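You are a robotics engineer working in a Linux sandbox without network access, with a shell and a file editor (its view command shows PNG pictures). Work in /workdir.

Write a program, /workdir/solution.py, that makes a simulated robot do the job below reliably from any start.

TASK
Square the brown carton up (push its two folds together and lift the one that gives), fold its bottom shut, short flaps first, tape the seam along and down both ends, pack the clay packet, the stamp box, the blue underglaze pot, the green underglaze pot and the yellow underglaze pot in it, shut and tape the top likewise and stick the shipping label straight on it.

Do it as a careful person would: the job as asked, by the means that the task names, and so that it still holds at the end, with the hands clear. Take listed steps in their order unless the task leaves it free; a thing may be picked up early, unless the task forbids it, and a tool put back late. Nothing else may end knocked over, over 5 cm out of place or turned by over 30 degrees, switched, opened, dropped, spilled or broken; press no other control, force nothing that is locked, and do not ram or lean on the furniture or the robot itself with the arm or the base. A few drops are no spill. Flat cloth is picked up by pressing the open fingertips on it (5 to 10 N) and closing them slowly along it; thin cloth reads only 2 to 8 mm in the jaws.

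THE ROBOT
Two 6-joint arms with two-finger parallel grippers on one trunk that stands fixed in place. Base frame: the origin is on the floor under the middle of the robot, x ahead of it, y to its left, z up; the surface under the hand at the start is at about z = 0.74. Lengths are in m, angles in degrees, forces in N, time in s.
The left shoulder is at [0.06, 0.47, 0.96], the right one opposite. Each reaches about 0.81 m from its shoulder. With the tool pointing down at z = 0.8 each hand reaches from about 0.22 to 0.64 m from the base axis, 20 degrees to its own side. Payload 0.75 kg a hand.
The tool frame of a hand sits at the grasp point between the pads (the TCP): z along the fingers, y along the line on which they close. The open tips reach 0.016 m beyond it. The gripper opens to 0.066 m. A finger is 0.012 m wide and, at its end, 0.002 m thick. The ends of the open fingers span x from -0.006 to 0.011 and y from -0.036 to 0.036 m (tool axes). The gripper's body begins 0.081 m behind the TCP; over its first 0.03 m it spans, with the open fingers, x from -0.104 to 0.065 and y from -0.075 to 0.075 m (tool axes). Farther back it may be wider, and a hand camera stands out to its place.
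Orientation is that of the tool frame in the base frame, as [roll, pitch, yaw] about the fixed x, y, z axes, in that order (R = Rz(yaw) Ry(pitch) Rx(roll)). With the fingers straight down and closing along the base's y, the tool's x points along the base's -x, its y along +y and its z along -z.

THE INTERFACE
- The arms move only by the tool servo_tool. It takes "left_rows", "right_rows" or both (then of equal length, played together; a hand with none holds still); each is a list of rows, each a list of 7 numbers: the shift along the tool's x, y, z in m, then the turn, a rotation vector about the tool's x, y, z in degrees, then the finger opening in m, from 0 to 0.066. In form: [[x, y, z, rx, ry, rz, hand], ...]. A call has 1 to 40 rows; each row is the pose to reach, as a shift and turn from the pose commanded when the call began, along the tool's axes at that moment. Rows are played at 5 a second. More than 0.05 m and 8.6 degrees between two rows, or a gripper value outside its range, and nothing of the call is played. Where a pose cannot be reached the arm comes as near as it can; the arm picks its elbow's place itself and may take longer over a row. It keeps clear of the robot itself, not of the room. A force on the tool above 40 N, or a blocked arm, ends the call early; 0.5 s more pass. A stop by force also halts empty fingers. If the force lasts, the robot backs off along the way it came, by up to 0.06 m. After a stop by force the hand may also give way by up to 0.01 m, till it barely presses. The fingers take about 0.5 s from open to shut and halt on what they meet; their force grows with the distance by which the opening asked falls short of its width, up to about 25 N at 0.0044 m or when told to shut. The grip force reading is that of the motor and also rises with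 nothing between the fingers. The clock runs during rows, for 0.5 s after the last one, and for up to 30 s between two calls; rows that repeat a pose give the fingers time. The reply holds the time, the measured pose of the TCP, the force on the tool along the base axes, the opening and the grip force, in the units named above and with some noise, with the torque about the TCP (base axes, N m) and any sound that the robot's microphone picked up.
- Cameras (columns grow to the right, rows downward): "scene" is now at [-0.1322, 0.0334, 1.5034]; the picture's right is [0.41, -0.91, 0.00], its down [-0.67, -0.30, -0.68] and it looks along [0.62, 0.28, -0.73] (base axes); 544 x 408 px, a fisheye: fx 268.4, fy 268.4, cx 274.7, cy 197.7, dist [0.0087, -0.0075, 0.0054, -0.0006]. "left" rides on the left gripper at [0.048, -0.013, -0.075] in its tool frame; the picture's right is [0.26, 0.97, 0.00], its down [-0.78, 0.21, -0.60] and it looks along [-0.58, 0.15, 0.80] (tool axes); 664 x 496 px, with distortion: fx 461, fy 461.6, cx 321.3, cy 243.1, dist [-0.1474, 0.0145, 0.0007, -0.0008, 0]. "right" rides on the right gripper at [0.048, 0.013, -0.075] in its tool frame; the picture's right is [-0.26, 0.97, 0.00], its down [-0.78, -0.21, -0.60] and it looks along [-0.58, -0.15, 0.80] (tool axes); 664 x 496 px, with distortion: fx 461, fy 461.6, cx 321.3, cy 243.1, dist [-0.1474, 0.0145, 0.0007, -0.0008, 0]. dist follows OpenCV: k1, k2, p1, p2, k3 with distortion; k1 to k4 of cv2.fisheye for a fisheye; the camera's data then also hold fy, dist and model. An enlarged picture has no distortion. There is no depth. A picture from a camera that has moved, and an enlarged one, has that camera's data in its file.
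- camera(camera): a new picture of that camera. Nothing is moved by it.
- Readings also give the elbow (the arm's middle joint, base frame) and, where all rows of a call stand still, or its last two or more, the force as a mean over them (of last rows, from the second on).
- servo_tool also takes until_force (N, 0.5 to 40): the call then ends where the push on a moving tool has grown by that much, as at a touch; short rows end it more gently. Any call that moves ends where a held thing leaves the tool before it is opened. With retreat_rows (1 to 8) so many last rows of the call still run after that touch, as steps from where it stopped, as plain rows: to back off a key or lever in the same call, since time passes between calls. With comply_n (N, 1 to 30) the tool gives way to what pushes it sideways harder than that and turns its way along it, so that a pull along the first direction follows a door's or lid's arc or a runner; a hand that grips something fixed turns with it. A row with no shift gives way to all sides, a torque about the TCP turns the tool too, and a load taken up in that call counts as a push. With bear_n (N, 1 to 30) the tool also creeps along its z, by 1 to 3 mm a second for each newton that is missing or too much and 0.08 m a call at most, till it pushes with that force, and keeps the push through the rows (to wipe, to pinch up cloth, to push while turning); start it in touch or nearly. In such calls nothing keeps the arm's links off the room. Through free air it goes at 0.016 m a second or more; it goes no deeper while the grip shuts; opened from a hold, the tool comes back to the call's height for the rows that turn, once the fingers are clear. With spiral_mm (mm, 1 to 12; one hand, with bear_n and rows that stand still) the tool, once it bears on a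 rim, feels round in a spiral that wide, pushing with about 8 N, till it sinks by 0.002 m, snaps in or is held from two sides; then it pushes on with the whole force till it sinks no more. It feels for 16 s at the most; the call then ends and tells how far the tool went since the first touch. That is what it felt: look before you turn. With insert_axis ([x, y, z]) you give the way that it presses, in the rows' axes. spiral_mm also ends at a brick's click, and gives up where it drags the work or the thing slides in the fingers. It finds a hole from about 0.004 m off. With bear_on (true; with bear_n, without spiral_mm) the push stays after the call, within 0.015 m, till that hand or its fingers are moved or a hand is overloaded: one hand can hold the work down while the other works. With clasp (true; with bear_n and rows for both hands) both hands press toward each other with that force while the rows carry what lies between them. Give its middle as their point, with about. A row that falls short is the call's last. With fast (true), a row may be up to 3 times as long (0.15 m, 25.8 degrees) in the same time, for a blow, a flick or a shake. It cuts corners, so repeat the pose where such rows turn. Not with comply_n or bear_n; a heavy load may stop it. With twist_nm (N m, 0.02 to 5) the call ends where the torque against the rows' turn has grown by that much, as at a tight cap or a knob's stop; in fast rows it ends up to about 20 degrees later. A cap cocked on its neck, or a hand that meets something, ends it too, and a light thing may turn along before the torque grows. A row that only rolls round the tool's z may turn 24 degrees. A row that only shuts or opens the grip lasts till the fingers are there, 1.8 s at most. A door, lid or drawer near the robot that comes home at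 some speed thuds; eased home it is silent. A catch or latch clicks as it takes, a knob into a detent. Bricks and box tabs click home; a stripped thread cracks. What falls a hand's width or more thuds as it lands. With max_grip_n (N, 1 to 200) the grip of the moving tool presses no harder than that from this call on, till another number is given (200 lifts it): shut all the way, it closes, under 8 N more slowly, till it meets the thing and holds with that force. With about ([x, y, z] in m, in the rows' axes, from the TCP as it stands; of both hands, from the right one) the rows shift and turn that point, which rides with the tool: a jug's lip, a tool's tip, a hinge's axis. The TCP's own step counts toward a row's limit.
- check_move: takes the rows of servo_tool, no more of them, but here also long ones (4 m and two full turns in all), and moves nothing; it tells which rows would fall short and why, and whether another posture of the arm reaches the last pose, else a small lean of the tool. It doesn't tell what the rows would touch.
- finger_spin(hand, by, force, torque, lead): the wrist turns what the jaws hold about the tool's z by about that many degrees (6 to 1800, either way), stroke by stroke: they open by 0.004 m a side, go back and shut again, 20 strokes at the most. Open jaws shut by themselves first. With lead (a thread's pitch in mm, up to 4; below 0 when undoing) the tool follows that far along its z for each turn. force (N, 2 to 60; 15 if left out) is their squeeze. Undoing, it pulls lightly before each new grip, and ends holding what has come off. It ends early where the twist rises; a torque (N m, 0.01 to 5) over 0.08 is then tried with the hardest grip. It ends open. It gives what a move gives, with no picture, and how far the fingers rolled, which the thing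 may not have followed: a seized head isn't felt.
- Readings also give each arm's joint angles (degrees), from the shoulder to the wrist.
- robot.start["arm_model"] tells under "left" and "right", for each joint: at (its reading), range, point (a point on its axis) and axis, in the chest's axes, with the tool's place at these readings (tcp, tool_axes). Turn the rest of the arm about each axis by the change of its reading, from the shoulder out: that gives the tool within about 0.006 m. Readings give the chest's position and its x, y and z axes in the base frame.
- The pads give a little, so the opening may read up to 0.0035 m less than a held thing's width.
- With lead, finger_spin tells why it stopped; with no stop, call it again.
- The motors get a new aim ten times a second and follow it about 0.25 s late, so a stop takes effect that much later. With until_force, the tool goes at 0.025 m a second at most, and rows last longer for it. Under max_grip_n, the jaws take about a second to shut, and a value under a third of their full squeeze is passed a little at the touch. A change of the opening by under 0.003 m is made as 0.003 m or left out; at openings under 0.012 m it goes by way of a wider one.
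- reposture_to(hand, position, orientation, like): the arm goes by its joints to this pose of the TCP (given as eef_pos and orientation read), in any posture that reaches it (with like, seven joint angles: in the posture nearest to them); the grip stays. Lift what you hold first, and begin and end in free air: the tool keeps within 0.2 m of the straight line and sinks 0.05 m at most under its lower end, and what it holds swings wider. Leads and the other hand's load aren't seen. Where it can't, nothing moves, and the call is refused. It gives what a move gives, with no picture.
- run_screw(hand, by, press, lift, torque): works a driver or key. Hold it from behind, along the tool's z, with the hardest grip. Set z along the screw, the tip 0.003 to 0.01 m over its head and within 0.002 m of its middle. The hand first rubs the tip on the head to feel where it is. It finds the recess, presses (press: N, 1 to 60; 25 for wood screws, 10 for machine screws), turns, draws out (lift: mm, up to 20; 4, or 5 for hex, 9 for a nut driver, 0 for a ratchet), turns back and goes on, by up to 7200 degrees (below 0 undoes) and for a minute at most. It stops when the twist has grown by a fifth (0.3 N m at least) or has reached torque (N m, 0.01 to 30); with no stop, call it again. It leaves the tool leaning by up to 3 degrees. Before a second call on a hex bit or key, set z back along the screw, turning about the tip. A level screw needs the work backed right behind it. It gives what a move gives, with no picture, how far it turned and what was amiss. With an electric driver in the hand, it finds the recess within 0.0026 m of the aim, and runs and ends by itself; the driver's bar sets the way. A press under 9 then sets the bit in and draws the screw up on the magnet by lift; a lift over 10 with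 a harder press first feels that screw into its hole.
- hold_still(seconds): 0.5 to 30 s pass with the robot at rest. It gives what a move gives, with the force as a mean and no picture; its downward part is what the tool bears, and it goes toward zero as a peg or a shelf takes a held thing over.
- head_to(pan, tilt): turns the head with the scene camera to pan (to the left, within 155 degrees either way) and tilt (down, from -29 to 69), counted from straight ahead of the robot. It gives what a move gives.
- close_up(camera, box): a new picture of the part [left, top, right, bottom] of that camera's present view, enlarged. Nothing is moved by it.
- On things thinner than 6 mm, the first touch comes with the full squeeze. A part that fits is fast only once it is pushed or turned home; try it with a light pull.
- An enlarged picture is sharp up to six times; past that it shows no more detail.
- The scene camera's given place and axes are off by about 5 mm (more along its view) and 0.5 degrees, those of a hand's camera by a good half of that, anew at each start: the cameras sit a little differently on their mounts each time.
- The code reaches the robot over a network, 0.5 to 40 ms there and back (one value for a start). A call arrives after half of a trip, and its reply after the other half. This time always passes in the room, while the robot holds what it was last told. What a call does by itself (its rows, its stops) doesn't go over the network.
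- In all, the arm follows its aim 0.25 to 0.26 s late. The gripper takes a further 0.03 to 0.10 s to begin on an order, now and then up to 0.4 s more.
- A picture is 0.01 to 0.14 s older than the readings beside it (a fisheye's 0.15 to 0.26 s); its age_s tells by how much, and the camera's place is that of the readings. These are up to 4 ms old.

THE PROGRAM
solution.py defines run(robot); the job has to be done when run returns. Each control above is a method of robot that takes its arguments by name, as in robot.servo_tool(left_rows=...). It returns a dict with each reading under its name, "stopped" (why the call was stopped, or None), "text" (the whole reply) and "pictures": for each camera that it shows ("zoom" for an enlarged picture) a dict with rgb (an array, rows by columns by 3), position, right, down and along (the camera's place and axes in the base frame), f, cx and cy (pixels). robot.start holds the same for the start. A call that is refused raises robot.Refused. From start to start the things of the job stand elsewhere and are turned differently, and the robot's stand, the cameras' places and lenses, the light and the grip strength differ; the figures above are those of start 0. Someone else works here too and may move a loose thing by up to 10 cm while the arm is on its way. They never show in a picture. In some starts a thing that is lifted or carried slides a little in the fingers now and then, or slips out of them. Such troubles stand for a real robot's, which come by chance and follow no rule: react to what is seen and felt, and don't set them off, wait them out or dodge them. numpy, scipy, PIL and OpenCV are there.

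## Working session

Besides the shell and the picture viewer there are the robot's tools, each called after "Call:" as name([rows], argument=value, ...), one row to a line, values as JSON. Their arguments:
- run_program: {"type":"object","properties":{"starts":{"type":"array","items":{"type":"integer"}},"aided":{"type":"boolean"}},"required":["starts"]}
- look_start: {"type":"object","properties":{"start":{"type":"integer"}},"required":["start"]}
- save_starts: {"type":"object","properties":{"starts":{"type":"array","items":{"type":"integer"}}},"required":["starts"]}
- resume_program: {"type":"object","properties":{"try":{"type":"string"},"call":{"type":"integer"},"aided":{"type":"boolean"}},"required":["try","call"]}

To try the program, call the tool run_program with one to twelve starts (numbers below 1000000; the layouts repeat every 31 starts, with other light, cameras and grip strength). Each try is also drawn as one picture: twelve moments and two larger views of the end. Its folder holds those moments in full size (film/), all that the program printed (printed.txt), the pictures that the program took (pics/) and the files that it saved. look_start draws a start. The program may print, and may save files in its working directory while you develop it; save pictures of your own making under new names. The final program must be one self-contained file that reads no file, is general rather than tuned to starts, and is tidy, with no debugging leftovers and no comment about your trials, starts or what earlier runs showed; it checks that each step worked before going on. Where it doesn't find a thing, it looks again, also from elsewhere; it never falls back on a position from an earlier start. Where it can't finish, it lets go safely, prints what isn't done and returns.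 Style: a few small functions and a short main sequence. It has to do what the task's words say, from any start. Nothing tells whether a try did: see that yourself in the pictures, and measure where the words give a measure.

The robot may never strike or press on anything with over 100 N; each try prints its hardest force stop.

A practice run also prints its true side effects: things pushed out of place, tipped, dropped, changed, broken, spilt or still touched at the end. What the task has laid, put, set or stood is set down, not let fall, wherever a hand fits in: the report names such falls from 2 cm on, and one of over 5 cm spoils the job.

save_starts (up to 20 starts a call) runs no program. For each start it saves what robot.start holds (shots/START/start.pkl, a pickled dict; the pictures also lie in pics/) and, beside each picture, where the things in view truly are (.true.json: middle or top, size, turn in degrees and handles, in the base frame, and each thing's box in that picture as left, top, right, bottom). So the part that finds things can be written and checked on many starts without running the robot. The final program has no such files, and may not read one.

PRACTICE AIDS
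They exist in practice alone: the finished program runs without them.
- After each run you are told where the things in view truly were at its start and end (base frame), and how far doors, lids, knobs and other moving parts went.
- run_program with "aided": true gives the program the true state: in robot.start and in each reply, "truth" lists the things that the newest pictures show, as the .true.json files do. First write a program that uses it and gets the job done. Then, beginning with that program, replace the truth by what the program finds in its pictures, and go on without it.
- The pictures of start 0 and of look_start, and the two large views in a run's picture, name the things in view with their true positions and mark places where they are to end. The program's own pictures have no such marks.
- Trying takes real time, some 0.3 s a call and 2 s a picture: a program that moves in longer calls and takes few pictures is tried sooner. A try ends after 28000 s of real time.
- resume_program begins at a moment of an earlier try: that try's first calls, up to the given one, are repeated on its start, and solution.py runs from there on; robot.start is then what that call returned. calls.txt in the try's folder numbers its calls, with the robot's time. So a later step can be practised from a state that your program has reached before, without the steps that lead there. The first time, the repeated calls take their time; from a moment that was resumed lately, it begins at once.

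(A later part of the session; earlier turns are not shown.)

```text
truly, at the end (base frame, m): brown carton middle [0.477, -0.038, 0.797], turned -38.0 degrees; yellow underglaze pot middle [0.419, -0.095, 0.766], turned 14.0 degrees; shipping label middle [0.447, -0.08, 0.855], turned -128.0 degrees; middle mould piece middle [0.535, 0.613, 0.779], turned -98.0 degrees; brown carton back top flap middle [0.411, -0.133, 0.853], turned to 90.2 degrees (shut 90.0, open 0.0); middle mould piece middle [0.6, 0.528, 0.779], turned -85.0 degrees; brown carton back wall middle [0.388, -0.163, 0.797], turned to 92.6 degrees (shut 90.0, open 0.0); brown carton right top flap middle [0.49, -0.147, 0.849], turned to 90.0 degrees (shut 90.0, open 0.0); red wedge middle [0.525, 0.736, 0.797], turned -90.0 degrees
truly, parts that move: brown carton left bottom flap turns from 90 (shut) to 0 (open) degrees: 0 at the start, -6.3 to 148.8 on the way, 89.7 at the end; brown carton front bottom flap turns from 90 (shut) to 0 (open) degrees: 0 at the start, -33.1 to 90.4 on the way, 90 at the end; brown carton back bottom flap turns from 90 (shut) to 0 (open) degrees: 0 at the start, -32.6 to 90.5 on the way, 90 at the end; brown carton left wall turns from 90 (shut) to 0 (open) degrees: 2 at the start, 2 to 135 on the way, 87.4 at the end; brown carton back wall turns from 90 (shut) to 0 (open) degrees: 178 at the start, 45 to 178 on the way, 92.6 at the end; brown carton left top flap turns from 90 (shut) to 0 (open) degrees: 0 at the start, -85.2 to 150.9 on the way, 91 at the end; brown carton right bottom flap turns from 90 (shut) to 0 (open) degrees: -0 at the start, -0 to 157.9 on the way, 89.7 at the end; brown carton front top flap turns from 90 (shut) to 0 (open) degrees: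 0 at the start, -128.8 to 90.4 on the way, 90.3 at the end

start 218: the program ran to its end; ended at 1154 s after 549 calls; force stops 0; side effects: none; picture: runs/178_start218/film.png
truly, at the start (base frame, m): brown carton middle [0.4, -0.123, 0.742], turned -75.0 degrees; clay packet middle [0.319, 0.255, 0.759], turned 60.0 degrees; brown carton inside top [0.352, -0.136, 0.818], turned -75.0 degrees; stamp box middle [0.437, 0.167, 0.756], turned -42.0 degrees; blue underglaze pot middle [0.304, 0.118, 0.763], turned -109.0 degrees; green underglaze pot middle [0.544, 0.303, 0.763], turned -123.0 degrees; yellow underglaze pot middle [0.596, -0.082, 0.763], turned 82.0 degrees; shipping label middle [0.561, 0.172, 0.815], turned -121.0 degrees; brown carton left bottom flap middle [0.304, -0.113, 0.748], turned to 0.0 degrees (shut 90.0, open 0.0); brown carton front bottom flap middle [0.31, -0.148, 0.742], turned to 0.0 degrees (shut 90.0, open 0.0); brown carton left wall middle [0.391, -0.089, 0.748], turned to 2.0 degrees (shut 90.0, open 0.0); label feeder middle [0.584, 0.158, 0.777], turned -121.0 degrees; brown carton left top flap middle [0.478, -0.066, 0.748], turned to 0.0 degrees (shut 90.0, open 0.0); brown carton back bottom flap middle [0.349, -0.293, 0.751], turned to 0.0 degrees (shut 90.0, open 0.0); brown carton front top flap middle [0.491, -0.099, 0.742], turned to 0.0 degrees (shut 90.0, open 0.0); brown carton back wall middle [0.44, -0.268, 0.751], turned to 178.0 degrees (shut 90.0, open 0.0)
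truly, at the end (base frame, m): brown carton middle [0.431, -0.042, 0.797], turned -41.0 degrees; yellow underglaze pot middle [0.37, -0.093, 0.766], turned 151.0 degrees; shipping label middle [0.4, -0.083, 0.855], turned -132.0 degrees; middle mould piece middle [0.435, 0.614, 0.779], turned -98.0 degrees; middle mould piece middle [0.5, 0.529, 0.779], turned -85.0 degrees; red tape gun middle [0.503, -0.437, 0.769], turned 15.0 degrees; red wedge middle [0.425, 0.736, 0.797], turned -90.0 degrees; brown carton back top flap middle [0.36, -0.132, 0.853], turned to 90.3 degrees (shut 90.0, open 0.0); pressure block middle [0.545, 0.615, 0.775], turned -86.0 degrees; brown carton right top flap middle [0.437, -0.151, 0.849], turned to 90.8 degrees (shut 90.0, open 0.0); brown carton back wall middle [0.335, -0.161, 0.797], turned to 92.4 degrees (shut 90.0, open 0.0); brown carton right wall middle [0.467, -0.175, 0.797], turned to 87.6 degrees (shut 90.0, open 0.0)
truly, parts that move: brown carton left bottom flap turns from 90 (shut) to 0 (open) degrees: 0 at the start, -3.2 to 154.8 on the way, 89.7 at the end; brown carton front bottom flap turns from 90 (shut) to 0 (open) degrees: 0 at the start, -31.2 to 90.6 on the way, 90 at the end; brown carton left wall turns from 90 (shut) to 0 (open) degrees: 2 at the start, 2 to 135 on the way, 87.6 at the end; brown carton left top flap turns from 90 (shut) to 0 (open) degrees: 0 at the start, -84.8 to 156.2 on the way, 93.2 at the end; brown carton back bottom flap turns from 90 (shut) to 0 (open) degrees: 0 at the start, -30.3 to 90.5 on the way, 90 at the end; brown carton front top flap turns from 90 (shut) to 0 (open) degrees: 0 at the start, -117.1 to 90.4 on the way, 90.4 at the end; brown carton back wall turns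 from 90 (shut) to 0 (open) degrees: 178 at the start, 45 to 178 on the way, 92.4 at the end; brown carton back top flap turns from 90 (shut) to 0 (open) degrees: 0 at the start, -29.7 to 90.5 on the way, 90.3 at the end

start 219: the program ran to its end; ended at 1192 s after 573 calls; force stops 0; side effects: none; picture: runs/178_start219/film.png
truly, at the start (base frame, m): brown carton middle [0.481, -0.156, 0.742], turned -82.0 degrees; clay packet middle [0.501, 0.221, 0.759], turned 177.0 degrees; brown carton inside top [0.431, -0.163, 0.818], turned -82.0 degrees; stamp box middle [0.509, 0.056, 0.756], turned -89.0 degrees; blue underglaze pot middle [0.349, 0.126, 0.763], turned -142.0 degrees; green underglaze pot middle [0.418, 0.014, 0.763], turned -58.0 degrees; yellow underglaze pot middle [0.426, 0.182, 0.763], turned 85.0 degrees; shipping label middle [0.616, 0.2, 0.815], turned -93.0 degrees; brown carton left bottom flap middle [0.387, -0.133, 0.748], turned to 0.0 degrees (shut 90.0, open 0.0); brown carton front bottom flap middle [0.388, -0.169, 0.742], turned to 0.0 degrees (shut 90.0, open 0.0); brown carton left wall middle [0.476, -0.121, 0.748], turned to 2.0 degrees (shut 90.0, open 0.0); label feeder middle [0.642, 0.199, 0.777], turned -93.0 degrees; brown carton back bottom flap middle [0.408, -0.317, 0.751], turned to 0.0 degrees (shut 90.0, open 0.0); brown carton left top flap middle [0.565, -0.109, 0.748], turned to 0.0 degrees (shut 90.0, open 0.0); brown carton back wall middle [0.501, -0.304, 0.751], turned to 178.0 degrees (shut 90.0, open 0.0); brown carton front top flap middle [0.573, -0.143, 0.742], turned to 0.0 degrees (shut 90.0, open 0.0)
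truly, at the end (base frame, m): brown carton middle [0.436, -0.041, 0.797], turned -41.0 degrees; yellow underglaze pot middle [0.369, -0.096, 0.768], turned 133.0 degrees; shipping label middle [0.408, -0.08, 0.855], turned -132.0 degrees; middle mould piece middle [0.485, 0.564, 0.779], turned -98.0 degrees; middle mould piece middle [0.55, 0.479, 0.779], turned -85.0 degrees; red wedge middle [0.475, 0.686, 0.797], turned -90.0 degrees; brown carton back top flap middle [0.365, -0.132, 0.853], turned to 90.2 degrees (shut 90.0, open 0.0); brown carton right top flap middle [0.442, -0.15, 0.849], turned to 90.7 degrees (shut 90.0, open 0.0); brown carton back wall middle [0.339, -0.16, 0.797], turned to 92.5 degrees (shut 90.0, open 0.0); pressure block middle [0.595, 0.565, 0.775], turned -86.0 degrees; slip funnel middle [0.475, 0.737, 0.769], turned -90.0 degrees; brown carton right wall middle [0.472, -0.175, 0.797], turned to 87.5 degrees (shut 90.0, open 0.0)
truly, parts that move: brown carton left bottom flap turns from 90 (shut) to 0 (open) degrees: 0 at the start, -1.7 to 153.7 on the way, 89.7 at the end; brown carton front bottom flap turns from 90 (shut) to 0 (open) degrees: 0 at the start, -33.7 to 90.4 on the way, 90 at the end; brown carton left wall turns from 90 (shut) to 0 (open) degrees: 2 at the start, 2 to 135 on the way, 87.5 at the end; brown carton back bottom flap turns from 90 (shut) to 0 (open) degrees: 0 at the start, -33.1 to 90.5 on the way, 90 at the end; brown carton left top flap turns from 90 (shut) to 0 (open) degrees: 0 at the start, -85.2 to 155.8 on the way, 93.7 at the end; brown carton back wall turns from 90 (shut) to 0 (open) degrees: 178 at the start, 45 to 178 on the way, 92.5 at the end; brown carton front top flap turns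 from 90 (shut) to 0 (open) degrees: 0 at the start, -126.2 to 90.4 on the way, 90.4 at the end; brown carton right bottom flap turns from 90 (shut) to 0 (open) degrees: -0 at the start, -0.1 to 159.1 on the way, 89.7 at the end

start 220: the program ran to its end; ended at 1138 s after 542 calls; force stops 0; side effects: none; picture: runs/178_start220/film.png
truly, at the start (base frame, m): clay packet middle [0.554, 0.242, 0.759], turned -22.0 degrees; brown carton inside top [0.351, -0.183, 0.818], turned -11.0 degrees; stamp box middle [0.425, 0.062, 0.756], turned -95.0 degrees; blue underglaze pot middle [0.548, 0.125, 0.763], turned 167.0 degrees; green underglaze pot middle [0.381, 0.168, 0.763], turned 168.0 degrees; yellow underglaze pot middle [0.31, 0.076, 0.763], turned -85.0 degrees; shipping label middle [0.629, 0.1, 0.815], turned -88.0 degrees; brown carton left wall middle [0.326, -0.127, 0.748], turned to 2.0 degrees (shut 90.0, open 0.0); brown carton left bottom flap middle [0.309, -0.216, 0.748], turned to 0.0 degrees (shut 90.0, open 0.0); brown carton left top flap middle [0.344, -0.039, 0.748], turned to 0.0 degrees (shut 90.0, open 0.0); brown carton front bottom flap middle [0.343, -0.226, 0.742], turned to 0.0 degrees (shut 90.0, open 0.0); brown carton front top flap middle [0.379, -0.042, 0.742], turned to 0.0 degrees (shut 90.0, open 0.0); brown carton back wall middle [0.508, -0.163, 0.751], turned to 178.0 degrees (shut 90.0, open 0.0); brown carton back bottom flap middle [0.49, -0.255, 0.751], turned to 0.0 degrees (shut 90.0, open 0.0); brown carton back top flap middle [0.526, -0.071, 0.751], turned to 0.0 degrees (shut 90.0, open 0.0); label feeder middle [0.655, 0.101, 0.777], turned -88.0 degrees
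truly, at the end (base frame, m): brown carton middle [0.433, -0.046, 0.797], turned -42.0 degrees; yellow underglaze pot middle [0.37, -0.098, 0.766], turned -30.0 degrees; shipping label middle [0.398, -0.08, 0.855], turned -133.0 degrees; middle mould piece middle [0.435, 0.613, 0.779], turned -98.0 degrees; middle mould piece middle [0.5, 0.528, 0.779], turned -85.0 degrees; red wedge middle [0.425, 0.736, 0.797], turned -90.0 degrees; pressure block middle [0.545, 0.615, 0.775], turned -86.0 degrees; red tape gun middle [0.534, -0.519, 0.769], turned 9.0 degrees; brown carton back top flap middle [0.361, -0.137, 0.853], turned to 90.3 degrees (shut 90.0, open 0.0); brown carton right top flap middle [0.438, -0.156, 0.849], turned to 90.7 degrees (shut 90.0, open 0.0); brown carton back wall middle [0.336, -0.165, 0.797], turned to 92.6 degrees (shut 90.0, open 0.0); brown carton right wall middle [0.468, -0.18, 0.797], turned to 87.4 degrees (shut 90.0, open 0.0)
truly, parts that move: brown carton left wall turns from 90 (shut) to 0 (open) degrees: 2 at the start, 2 to 135 on the way, 87.4 at the end; brown carton left bottom flap turns from 90 (shut) to 0 (open) degrees: 0 at the start, -1.7 to 152.7 on the way, 89.7 at the end; brown carton left top flap turns from 90 (shut) to 0 (open) degrees: 0 at the start, -85 to 155.8 on the way, 93.8 at the end; brown carton front bottom flap turns from 90 (shut) to 0 (open) degrees: 0 at the start, -33.6 to 90.4 on the way, 90 at the end; brown carton front top flap turns from 90 (shut) to 0 (open) degrees: 0 at the start, -124.2 to 90.4 on the way, 90.4 at the end; brown carton back wall turns from 90 (shut) to 0 (open) degrees: 178 at the start, 45 to 178 on the way, 92.6 at the end; brown carton back bottom flap turns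 from 90 (shut) to 0 (open) degrees: 0 at the start, -32.5 to 90.5 on the way, 90 at the end; brown carton back top flap turns from 90 (shut) to 0 (open) degrees: 0 at the start, -32.8 to 90.4 on the way, 90.3 at the end

start 221: the program ran to its end; ended at 1280 s after 605 calls; force stops 0; side effects: none; picture: runs/178_start221/film.png
truly, at the start (base frame, m): brown carton middle [0.505, -0.113, 0.742], turned -109.0 degrees; clay packet middle [0.492, 0.232, 0.759], turned -147.0 degrees; brown carton inside top [0.458, -0.097, 0.818], turned -109.0 degrees; stamp box middle [0.433, 0.072, 0.756], turned 70.0 degrees; blue underglaze pot middle [0.313, 0.171, 0.763], turned 173.0 degrees; green underglaze pot middle [0.348, 0.104, 0.763], turned 59.0 degrees; yellow underglaze pot middle [0.373, 0.293, 0.763], turned -79.0 degrees; shipping label middle [0.635, 0.142, 0.815], turned -90.0 degrees; brown carton back bottom flap middle [0.368, -0.225, 0.751], turned to 0.0 degrees (shut 90.0, open 0.0); brown carton front bottom flap middle [0.416, -0.083, 0.742], turned to 0.0 degrees (shut 90.0, open 0.0); brown carton back wall middle [0.457, -0.255, 0.751], turned to 178.0 degrees (shut 90.0, open 0.0); brown carton left bottom flap middle [0.431, -0.051, 0.748], turned to 0.0 degrees (shut 90.0, open 0.0); brown carton left wall middle [0.516, -0.08, 0.748], turned to 2.0 degrees (shut 90.0, open 0.0); brown carton back top flap middle [0.546, -0.285, 0.751], turned to 0.0 degrees (shut 90.0, open 0.0); brown carton front top flap middle [0.594, -0.143, 0.742], turned to 0.0 degrees (shut 90.0, open 0.0); brown carton left top flap middle [0.602, -0.109, 0.748], turned to 0.0 degrees (shut 90.0, open 0.0)
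truly, at the end (base frame, m): brown carton middle [0.431, -0.039, 0.797], turned -38.0 degrees; yellow underglaze pot middle [0.372, -0.093, 0.766], turned -25.0 degrees; shipping label middle [0.412, -0.082, 0.855], turned -128.0 degrees; middle mould piece middle [0.485, 0.613, 0.779], turned -98.0 degrees; middle mould piece middle [0.55, 0.528, 0.779], turned -85.0 degrees; red tape gun middle [0.527, -0.489, 0.769], turned 10.0 degrees; brown carton back top flap middle [0.364, -0.132, 0.853], turned to 90.3 degrees (shut 90.0, open 0.0); brown carton back wall middle [0.34, -0.162, 0.797], turned to 92.1 degrees (shut 90.0, open 0.0); brown carton right top flap middle [0.442, -0.147, 0.848], turned to 91.2 degrees (shut 90.0, open 0.0); red wedge middle [0.475, 0.736, 0.797], turned -90.0 degrees; brown carton right wall middle [0.473, -0.17, 0.797], turned to 87.9 degrees (shut 90.0, open 0.0); pressure block middle [0.595, 0.615, 0.775], turned -86.0 degrees
truly, parts that move: brown carton back bottom flap turns from 90 (shut) to 0 (open) degrees: 0 at the start, -31.4 to 90.5 on the way, 90 at the end; brown carton front bottom flap turns from 90 (shut) to 0 (open) degrees: 0 at the start, -30.6 to 90.6 on the way, 90 at the end; brown carton back wall turns from 90 (shut) to 0 (open) degrees: 178 at the start, 45 to 178 on the way, 92.1 at the end; brown carton left bottom flap turns from 90 (shut) to 0 (open) degrees: 0 at the start, -2.1 to 153.8 on the way, 89.7 at the end; brown carton left wall turns from 90 (shut) to 0 (open) degrees: 2 at the start, 2 to 135 on the way, 87.9 at the end; brown carton back top flap turns from 90 (shut) to 0 (open) degrees: 0 at the start, -29.8 to 90.4 on the way, 90.3 at the end; brown carton front top flap turns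 from 90 (shut) to 0 (open) degrees: 0 at the start, -122.7 to 90.5 on the way, 90.4 at the end; brown carton left top flap turns from 90 (shut) to 0 (open) degrees: 0 at the start, -84.5 to 156.6 on the way, 94.4 at the end

start 228: the program ran to its end; ended at 1169 s after 550 calls; force stops 0; side effects: none; picture: runs/178_start228/film.png
truly, at the start (base frame, m): brown carton middle [0.428, -0.102, 0.742], turned -63.0 degrees; clay packet middle [0.41, 0.199, 0.759], turned -79.0 degrees; brown carton inside top [0.384, -0.125, 0.818], turned -63.0 degrees; stamp box middle [0.604, 0.064, 0.756], turned -74.0 degrees; blue underglaze pot middle [0.32, 0.207, 0.763], turned -107.0 degrees; green underglaze pot middle [0.281, 0.053, 0.763], turned -88.0 degrees; yellow underglaze pot middle [0.401, 0.116, 0.763], turned 140.0 degrees; shipping label middle [0.539, 0.188, 0.815], turned -85.0 degrees; brown carton left bottom flap middle [0.332, -0.112, 0.748], turned to 0.0 degrees (shut 90.0, open 0.0); brown carton front bottom flap middle [0.345, -0.145, 0.742], turned to 0.0 degrees (shut 90.0, open 0.0); brown carton left wall middle [0.412, -0.071, 0.748], turned to 2.0 degrees (shut 90.0, open 0.0); brown carton back bottom flap middle [0.414, -0.278, 0.751], turned to 0.0 degrees (shut 90.0, open 0.0); brown carton left top flap middle [0.492, -0.029, 0.748], turned to 0.0 degrees (shut 90.0, open 0.0); brown carton back wall middle [0.497, -0.235, 0.751], turned to 178.0 degrees (shut 90.0, open 0.0); brown carton front top flap middle [0.512, -0.058, 0.742], turned to 0.0 degrees (shut 90.0, open 0.0); label feeder middle [0.564, 0.19, 0.777], turned -85.0 degrees
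truly, at the end (base frame, m): brown carton middle [0.431, -0.038, 0.797], turned -41.0 degrees; yellow underglaze pot middle [0.37, -0.09, 0.766], turned -170.0 degrees; shipping label middle [0.408, -0.077, 0.855], turned -132.0 degrees; middle mould piece middle [0.435, 0.564, 0.779], turned -98.0 degrees; middle mould piece middle [0.5, 0.479, 0.779], turned -85.0 degrees; red wedge middle [0.425, 0.686, 0.797], turned -90.0 degrees; red tape gun middle [0.5, -0.549, 0.769], turned 0.0 degrees; pressure block middle [0.545, 0.565, 0.775], turned -86.0 degrees; brown carton back top flap middle [0.36, -0.129, 0.853], turned to 90.2 degrees (shut 90.0, open 0.0); brown carton right top flap middle [0.437, -0.148, 0.849], turned to 90.6 degrees (shut 90.0, open 0.0); brown carton back wall middle [0.334, -0.158, 0.797], turned to 92.6 degrees (shut 90.0, open 0.0); slip funnel middle [0.425, 0.737, 0.769], turned -90.0 degrees
truly, parts that move: brown carton left bottom flap turns from 90 (shut) to 0 (open) degrees: 0 at the start, -1.9 to 154.8 on the way, 89.7 at the end; brown carton front bottom flap turns from 90 (shut) to 0 (open) degrees: 0 at the start, -33.2 to 90.6 on the way, 90 at the end; brown carton left wall turns from 90 (shut) to 0 (open) degrees: 2 at the start, 2 to 135 on the way, 87.4 at the end; brown carton back bottom flap turns from 90 (shut) to 0 (open) degrees: 0 at the start, -33 to 90.5 on the way, 90 at the end; brown carton left top flap turns from 90 (shut) to 0 (open) degrees: 0 at the start, -85.9 to 155.9 on the way, 93.8 at the end; brown carton back wall turns from 90 (shut) to 0 (open) degrees: 178 at the start, 45 to 178 on the way, 92.6 at the end; brown carton front top flap turns from 90 (shut) to 0 (open) degrees: 0 at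 the start, -118.3 to 90.4 on the way, 90.4 at the end; brown carton back top flap turns from 90 (shut) to 0 (open) degrees: 0 at the start, -31.1 to 90.5 on the way, 90.2 at the end
```

```bash
cd /workdir && cmp solution.py dev/old/final_r177.py && echo same; wc -c runs/178_start*/printed.txt; cat tmp/fz.py | head -40; echo ----; cat tmp/fv.py | head -60
```

```text
same
0 runs/178_start211/printed.txt
0 runs/178_start212/printed.txt
0 runs/178_start213/printed.txt
0 runs/178_start214/printed.txt
0 runs/178_start215/printed.txt
0 runs/178_start216/printed.txt
0 runs/178_start217/printed.txt
0 runs/178_start218/printed.txt
0 runs/178_start219/printed.txt
0 runs/178_start220/printed.txt
0 runs/178_start221/printed.txt
0 runs/178_start228/printed.txt
0 total
import sys,glob,cv2,numpy as np,os
# fz.py SIZE COLS RUN idx  : zoom pictures by index from the end
S,C=int(sys.argv[1]),int(sys.argv[2]); ims=[]
for d in sorted(glob.glob(f'runs/{sys.argv[3]}*')):
    fs=sorted(glob.glob(d+'/pics/*.png'),key=lambda f:int(os.path.basename(f).split('_')[0]))
    for ix in sys.argv[4].split(','):
        f=fs[int(ix)]; i=cv2.imread(f); k=S/max(i.shape[:2]); i=cv2.resize(i,None,fx=k,fy=k,interpolation=cv2.INTER_AREA)[:S,:S]
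        ims.append(cv2.putText(i.copy(),d[5:]+' '+os.path.basename(f)[:-4],(4,16),0,.5,(0,255,255),2))
H=max(i.shape[0] for i in ims); ims=[np.pad(i,((0,H-i.shape[0]),(0,S-i.shape[1]),(0,0))) for i in ims]; ims+=[ims[0]*0]*(-len(ims)%C)
cv2.imwrite('tmp/m.png',np.vstack([np.hstack(ims[i:i+C]) for i in range(0,len(ims),C)]))
----
import sys,glob,cv2,numpy as np,os
# fv.py RUN SIZE which : b bottom tape, f bottom far end, p packed, g top far end, e end
S=int(sys.argv[2]) if len(sys.argv)>2 else 266; which=sys.argv[3] if len(sys.argv)>3 else 'bfpg'; ims=[]
for d in sorted(glob.glob(f'runs/{sys.argv[1]}_*')):
    fs=sorted(glob.glob(d+'/pics/*.png'),key=lambda f:int(os.path.basename(f).split('_')[0]))
    n=[int(os.path.basename(f).split('_')[0]) for f in fs]
    pick={}
    L=[i for i,f in enumerate(fs) if '_left' in f][-1]
    R=[i for i,f in enumerate(fs) if '_right' in f and n[i]>230]
    r1=[i for i in R if i<L]; r2=[i for i in R if i>L]
    if r1: pick['b']=(r1[-1]-1,(0,0,1,1)); pick['f']=(r1[-1],(0,0,1,1))
    if r2: pick['g']=(r2[-1],(0,0,1,1))
    if L+3<len(fs): pick['p']=(L+3,(.15,.12,.85,.82))
    if L+2<len(fs): pick['s']=(L+2,(.1,.25,.9,.8))
    pick['e']=(len(fs)-1,(0,0,1,1))
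    for w in which:
        if w not in pick: ims.append(np.zeros((S,S,3),np.uint8)); continue
        i,c=pick[w]; im=cv2.imread(fs[i]); h,w_=im.shape[:2]; im=im[int(h*c[1]):int(h*c[3]),int(w_*c[0]):int(w_*c[2])]
        im=cv2.resize(im,(S,S),interpolation=cv2.INTER_AREA)
        ims.append(cv2.putText(im,d.split('start')[1]+' '+str(n[i]),(4,16),0,.5,(0,255,255),2))
C=1600//S; ims+=[ims[0]*0]*(-len(ims)%C)
cv2.imwrite('tmp/m.png',np.vstack([np.hstack(ims[i:i+C]) for i in range(0,len(ims),C)]))
```

```bash
cd /workdir && python3 tmp/fz.py 400 4 178_ -1; ls -la tmp/m.png; ls runs | tail -14
```

```text
-rw-r--r-- 1 agent agent 2366749 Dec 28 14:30 tmp/m.png
177_start209
177_start210
178_start211
178_start212
178_start213
178_start214
178_start215
178_start216
178_start217
178_start218
178_start219
178_start220
178_start221
178_start228
```

View /workdir/tmp/m.png

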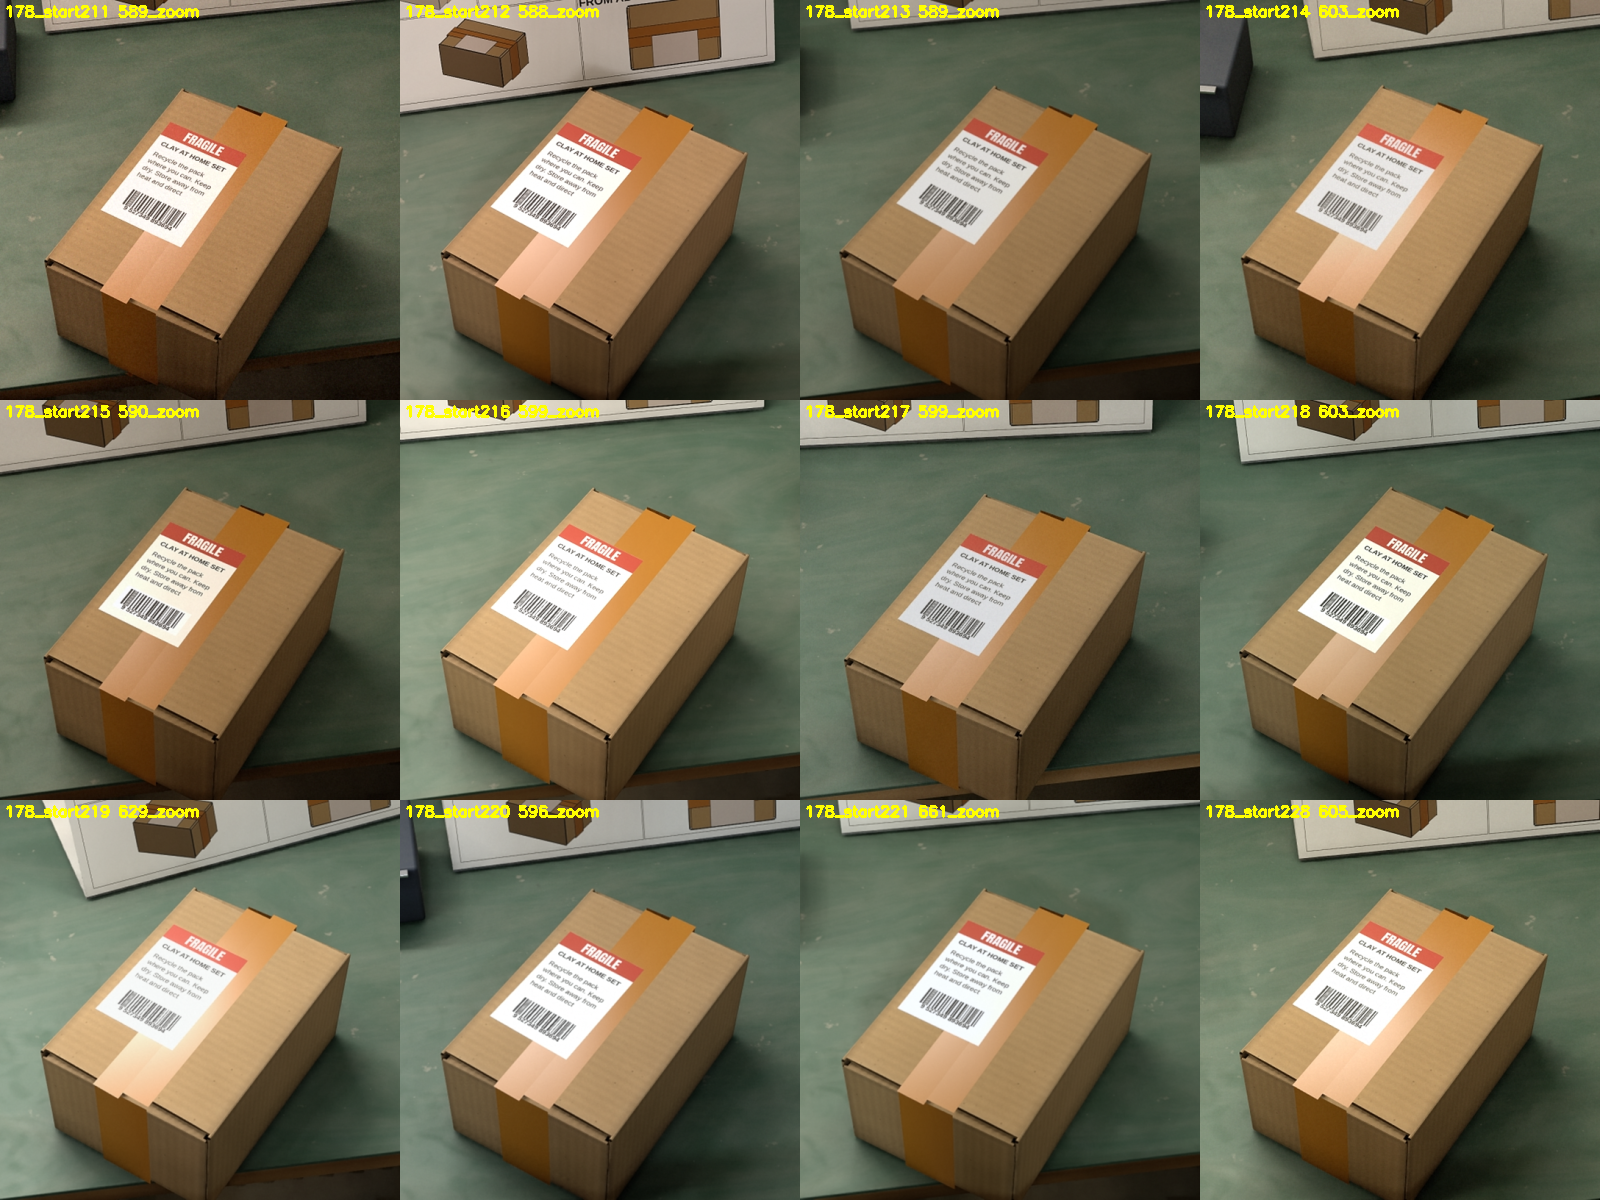

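```bash
cd /workdir && python3 tmp/fv.py 178 200 bfpg && cp tmp/m.png tmp/m_a.png && python3 tmp/fv.py 178 266 s && cp tmp/m.png tmp/m_b.png; for d in runs/178_*; do echo -n "$d: "; ls $d/pics | grep png | grep -E '_left|_right' | sort -n | sed 's/.png//' | tr '\n' ' '; echo; done
```

```text
runs/178_start211: 000_left 000_right 012_left 014_left 018_left 021_left 023_left 027_left 029_left 036_right 039_right 041_right 044_right 047_right 049_right 052_right 057_left 072_left 086_left 101_left 115_left 298_right 358_left 375_left 392_left 409_left 425_left 555_right 
runs/178_start212: 000_left 000_right 012_left 014_left 017_left 019_left 022_left 025_left 027_left 034_right 037_right 039_right 042_right 045_right 047_right 050_right 055_left 070_left 084_left 099_left 113_left 297_right 358_left 374_left 391_left 408_left 424_left 555_right 
runs/178_start213: 000_left 000_right 012_left 014_left 018_left 021_left 023_left 026_left 028_left 035_right 038_right 040_right 043_right 046_right 048_right 051_right 056_left 071_left 085_left 099_left 113_left 298_right 358_left 375_left 392_left 409_left 425_left 555_right 
runs/178_start214: 000_left 000_right 011_left 013_left 016_left 019_left 021_left 025_left 027_left 033_right 036_right 038_right 041_right 043_right 046_right 048_right 055_left 070_left 085_left 099_left 113_right 130_left 313_right 373_left 389_left 406_left 423_left 439_left 569_right 
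runs/178_start215: 000_left 000_right 011_left 013_left 016_left 019_left 021_left 024_left 026_left 033_right 036_right 038_right 041_right 044_right 046_right 049_right 054_left 069_left 083_left 087_left 091_left 106_left 120_left 301_right 361_left 378_left 395_left 411_left 428_left 556_right 
runs/178_start216: 000_left 000_right 012_left 014_left 018_left 021_left 023_left 026_left 028_left 035_right 038_right 040_right 043_right 046_right 048_right 051_right 056_left 071_left 085_left 099_left 113_left 297_right 357_left 374_left 386_left 402_left 419_left 436_left 566_right 
runs/178_start217: 000_left 000_right 012_left 014_left 018_left 021_left 023_left 027_left 029_left 036_right 039_right 041_right 044_right 047_right 049_right 052_right 057_left 072_left 086_left 100_left 114_left 126_left 309_right 369_left 386_left 403_left 419_left 436_left 566_right 
runs/178_start218: 000_left 000_right 010_left 012_left 016_left 019_left 021_left 025_left 027_left 034_right 037_right 039_right 042_right 045_right 047_right 050_right 055_left 070_left 084_left 098_left 112_right 130_left 313_right 372_left 389_left 406_left 423_left 439_left 569_right 
runs/178_start219: 000_left 000_right 012_left 014_left 018_left 021_left 023_left 027_left 029_left 035_right 038_right 040_right 043_right 046_right 048_right 051_right 058_left 073_left 087_left 102_left 116_left 130_left 313_right 373_left 389_left 403_left 416_left 433_left 449_left 466_left 596_right 
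runs/178_start220: 000_left 000_right 010_left 012_left 016_left 019_left 021_left 025_left 027_left 033_right 036_right 038_right 041_right 044_right 046_right 049_right 056_left 071_left 085_left 100_left 114_left 123_left 306_right 366_left 383_left 400_left 416_left 433_left 563_right 
runs/178_start221: 000_left 000_right 012_left 014_left 017_left 019_left 022_left 025_left 027_left 033_right 036_right 038_right 041_right 044_right 046_right 049_right 054_left 069_left 083_left 098_left 112_left 295_right 356_left 372_left 389_left 406_left 423_left 628_right 
runs/178_start228: 000_left 000_right 010_left 012_left 015_left 017_left 020_left 024_left 026_left 032_right 035_right 037_right 040_right 043_right 045_right 048_right 055_left 070_left 084_left 098_left 122_left 316_right 375_left 392_left 409_left 425_left 442_left 572_right 
```

View /workdir/tmp/m_a.png

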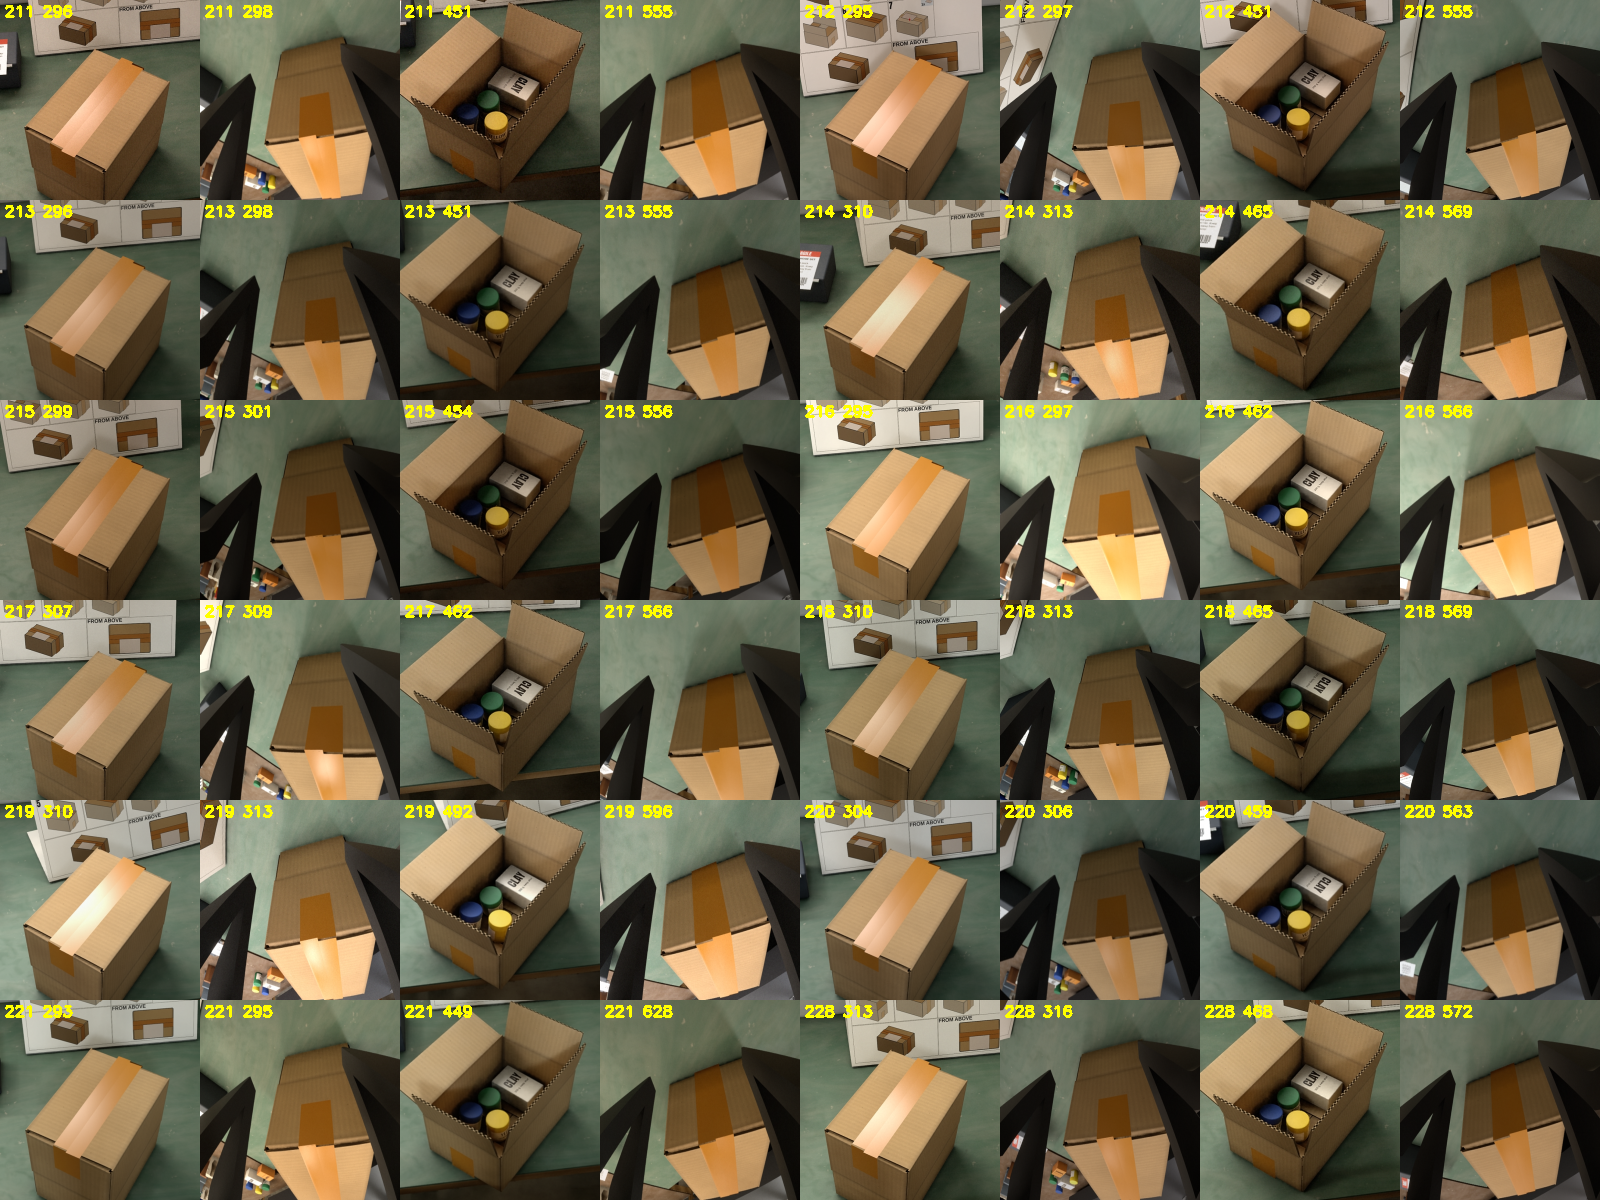

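View /workdir/tmp/m_b.png

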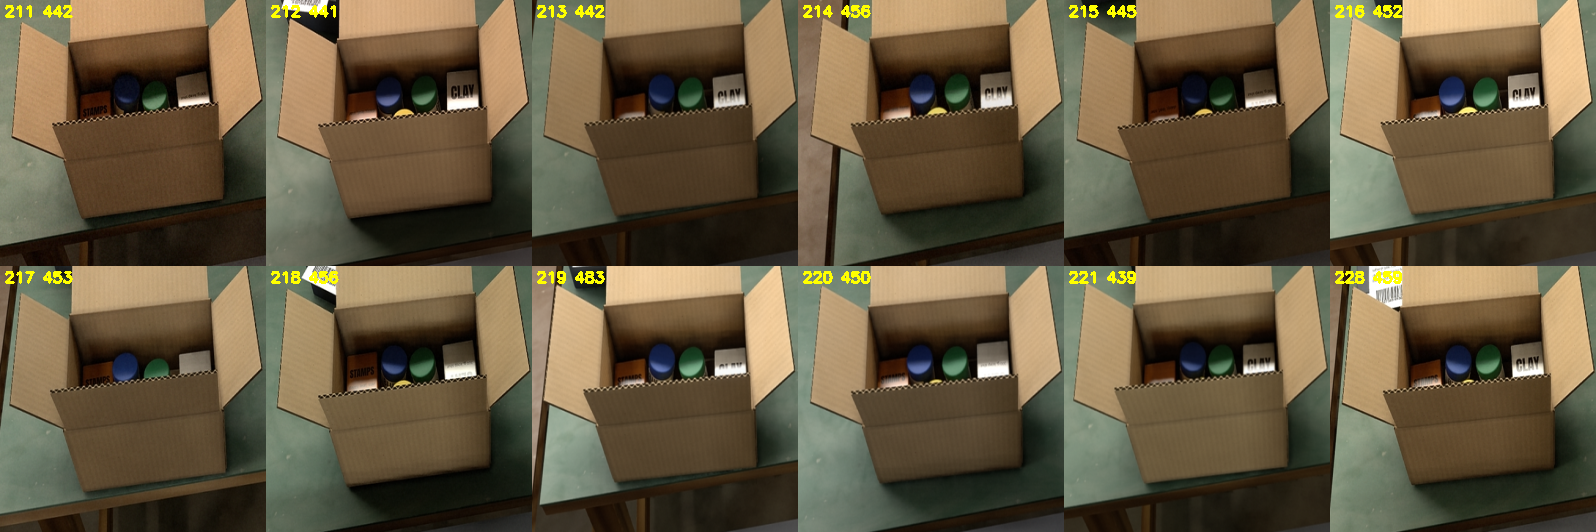

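```bash
cd /workdir && cat tmp/fs.py; sed -n 1,5p runs/178_start221/calls.txt | cut -c1-260; python3 tmp/fs.py 260 6 178_start216:370-404 178_start219:385-435; cp tmp/m.png tmp/m_a.png; python3 tmp/fs.py 320 5 178_start221:470-632; cp tmp/m.png tmp/m_b.png; ls runs/178_start221
```

```text
import sys,glob,cv2,numpy as np,os
# fs.py SIZE COLS RUN_start:a-b ...  : pictures of a final run by number
S,C=int(sys.argv[1]),int(sys.argv[2]); ims=[]
for a in sys.argv[3:]:
    d,rs=a.split(':'); d=glob.glob(f'runs/{d}')[0]
    fs=sorted(glob.glob(d+'/pics/*.png'),key=lambda f:int(os.path.basename(f).split('_')[0]))
    for r in rs.split(','):
        lo,hi=int(r.split('-')[0]),int(r.split('-')[-1])
        for f in fs:
            if lo<=int(os.path.basename(f).split('_')[0])<=hi:
                i=cv2.imread(f); k=S/max(i.shape[:2]); i=cv2.resize(i,None,fx=k,fy=k,interpolation=cv2.INTER_AREA)[:S,:S]
                ims.append(cv2.putText(i.copy(),d[-3:]+' '+os.path.basename(f)[:-4],(4,16),0,.5,(0,255,255),2))
H=max(i.shape[0] for i in ims); ims=[np.pad(i,((0,H-i.shape[0]),(0,S-i.shape[1]),(0,0))) for i in ims]; ims+=[ims[0]*0]*(-len(ims)%C)
cv2.imwrite('tmp/m.png',np.vstack([np.hstack(ims[i:i+C]) for i in range(0,len(ims),C)]))
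1 1.0 s servo_tool
2 4.0 s servo_tool
3 5.2 s head_to
4 5.2 s camera
5 5.4 s close_up
calls.txt
film
film.png
pics
printed.txt
solution.py
```

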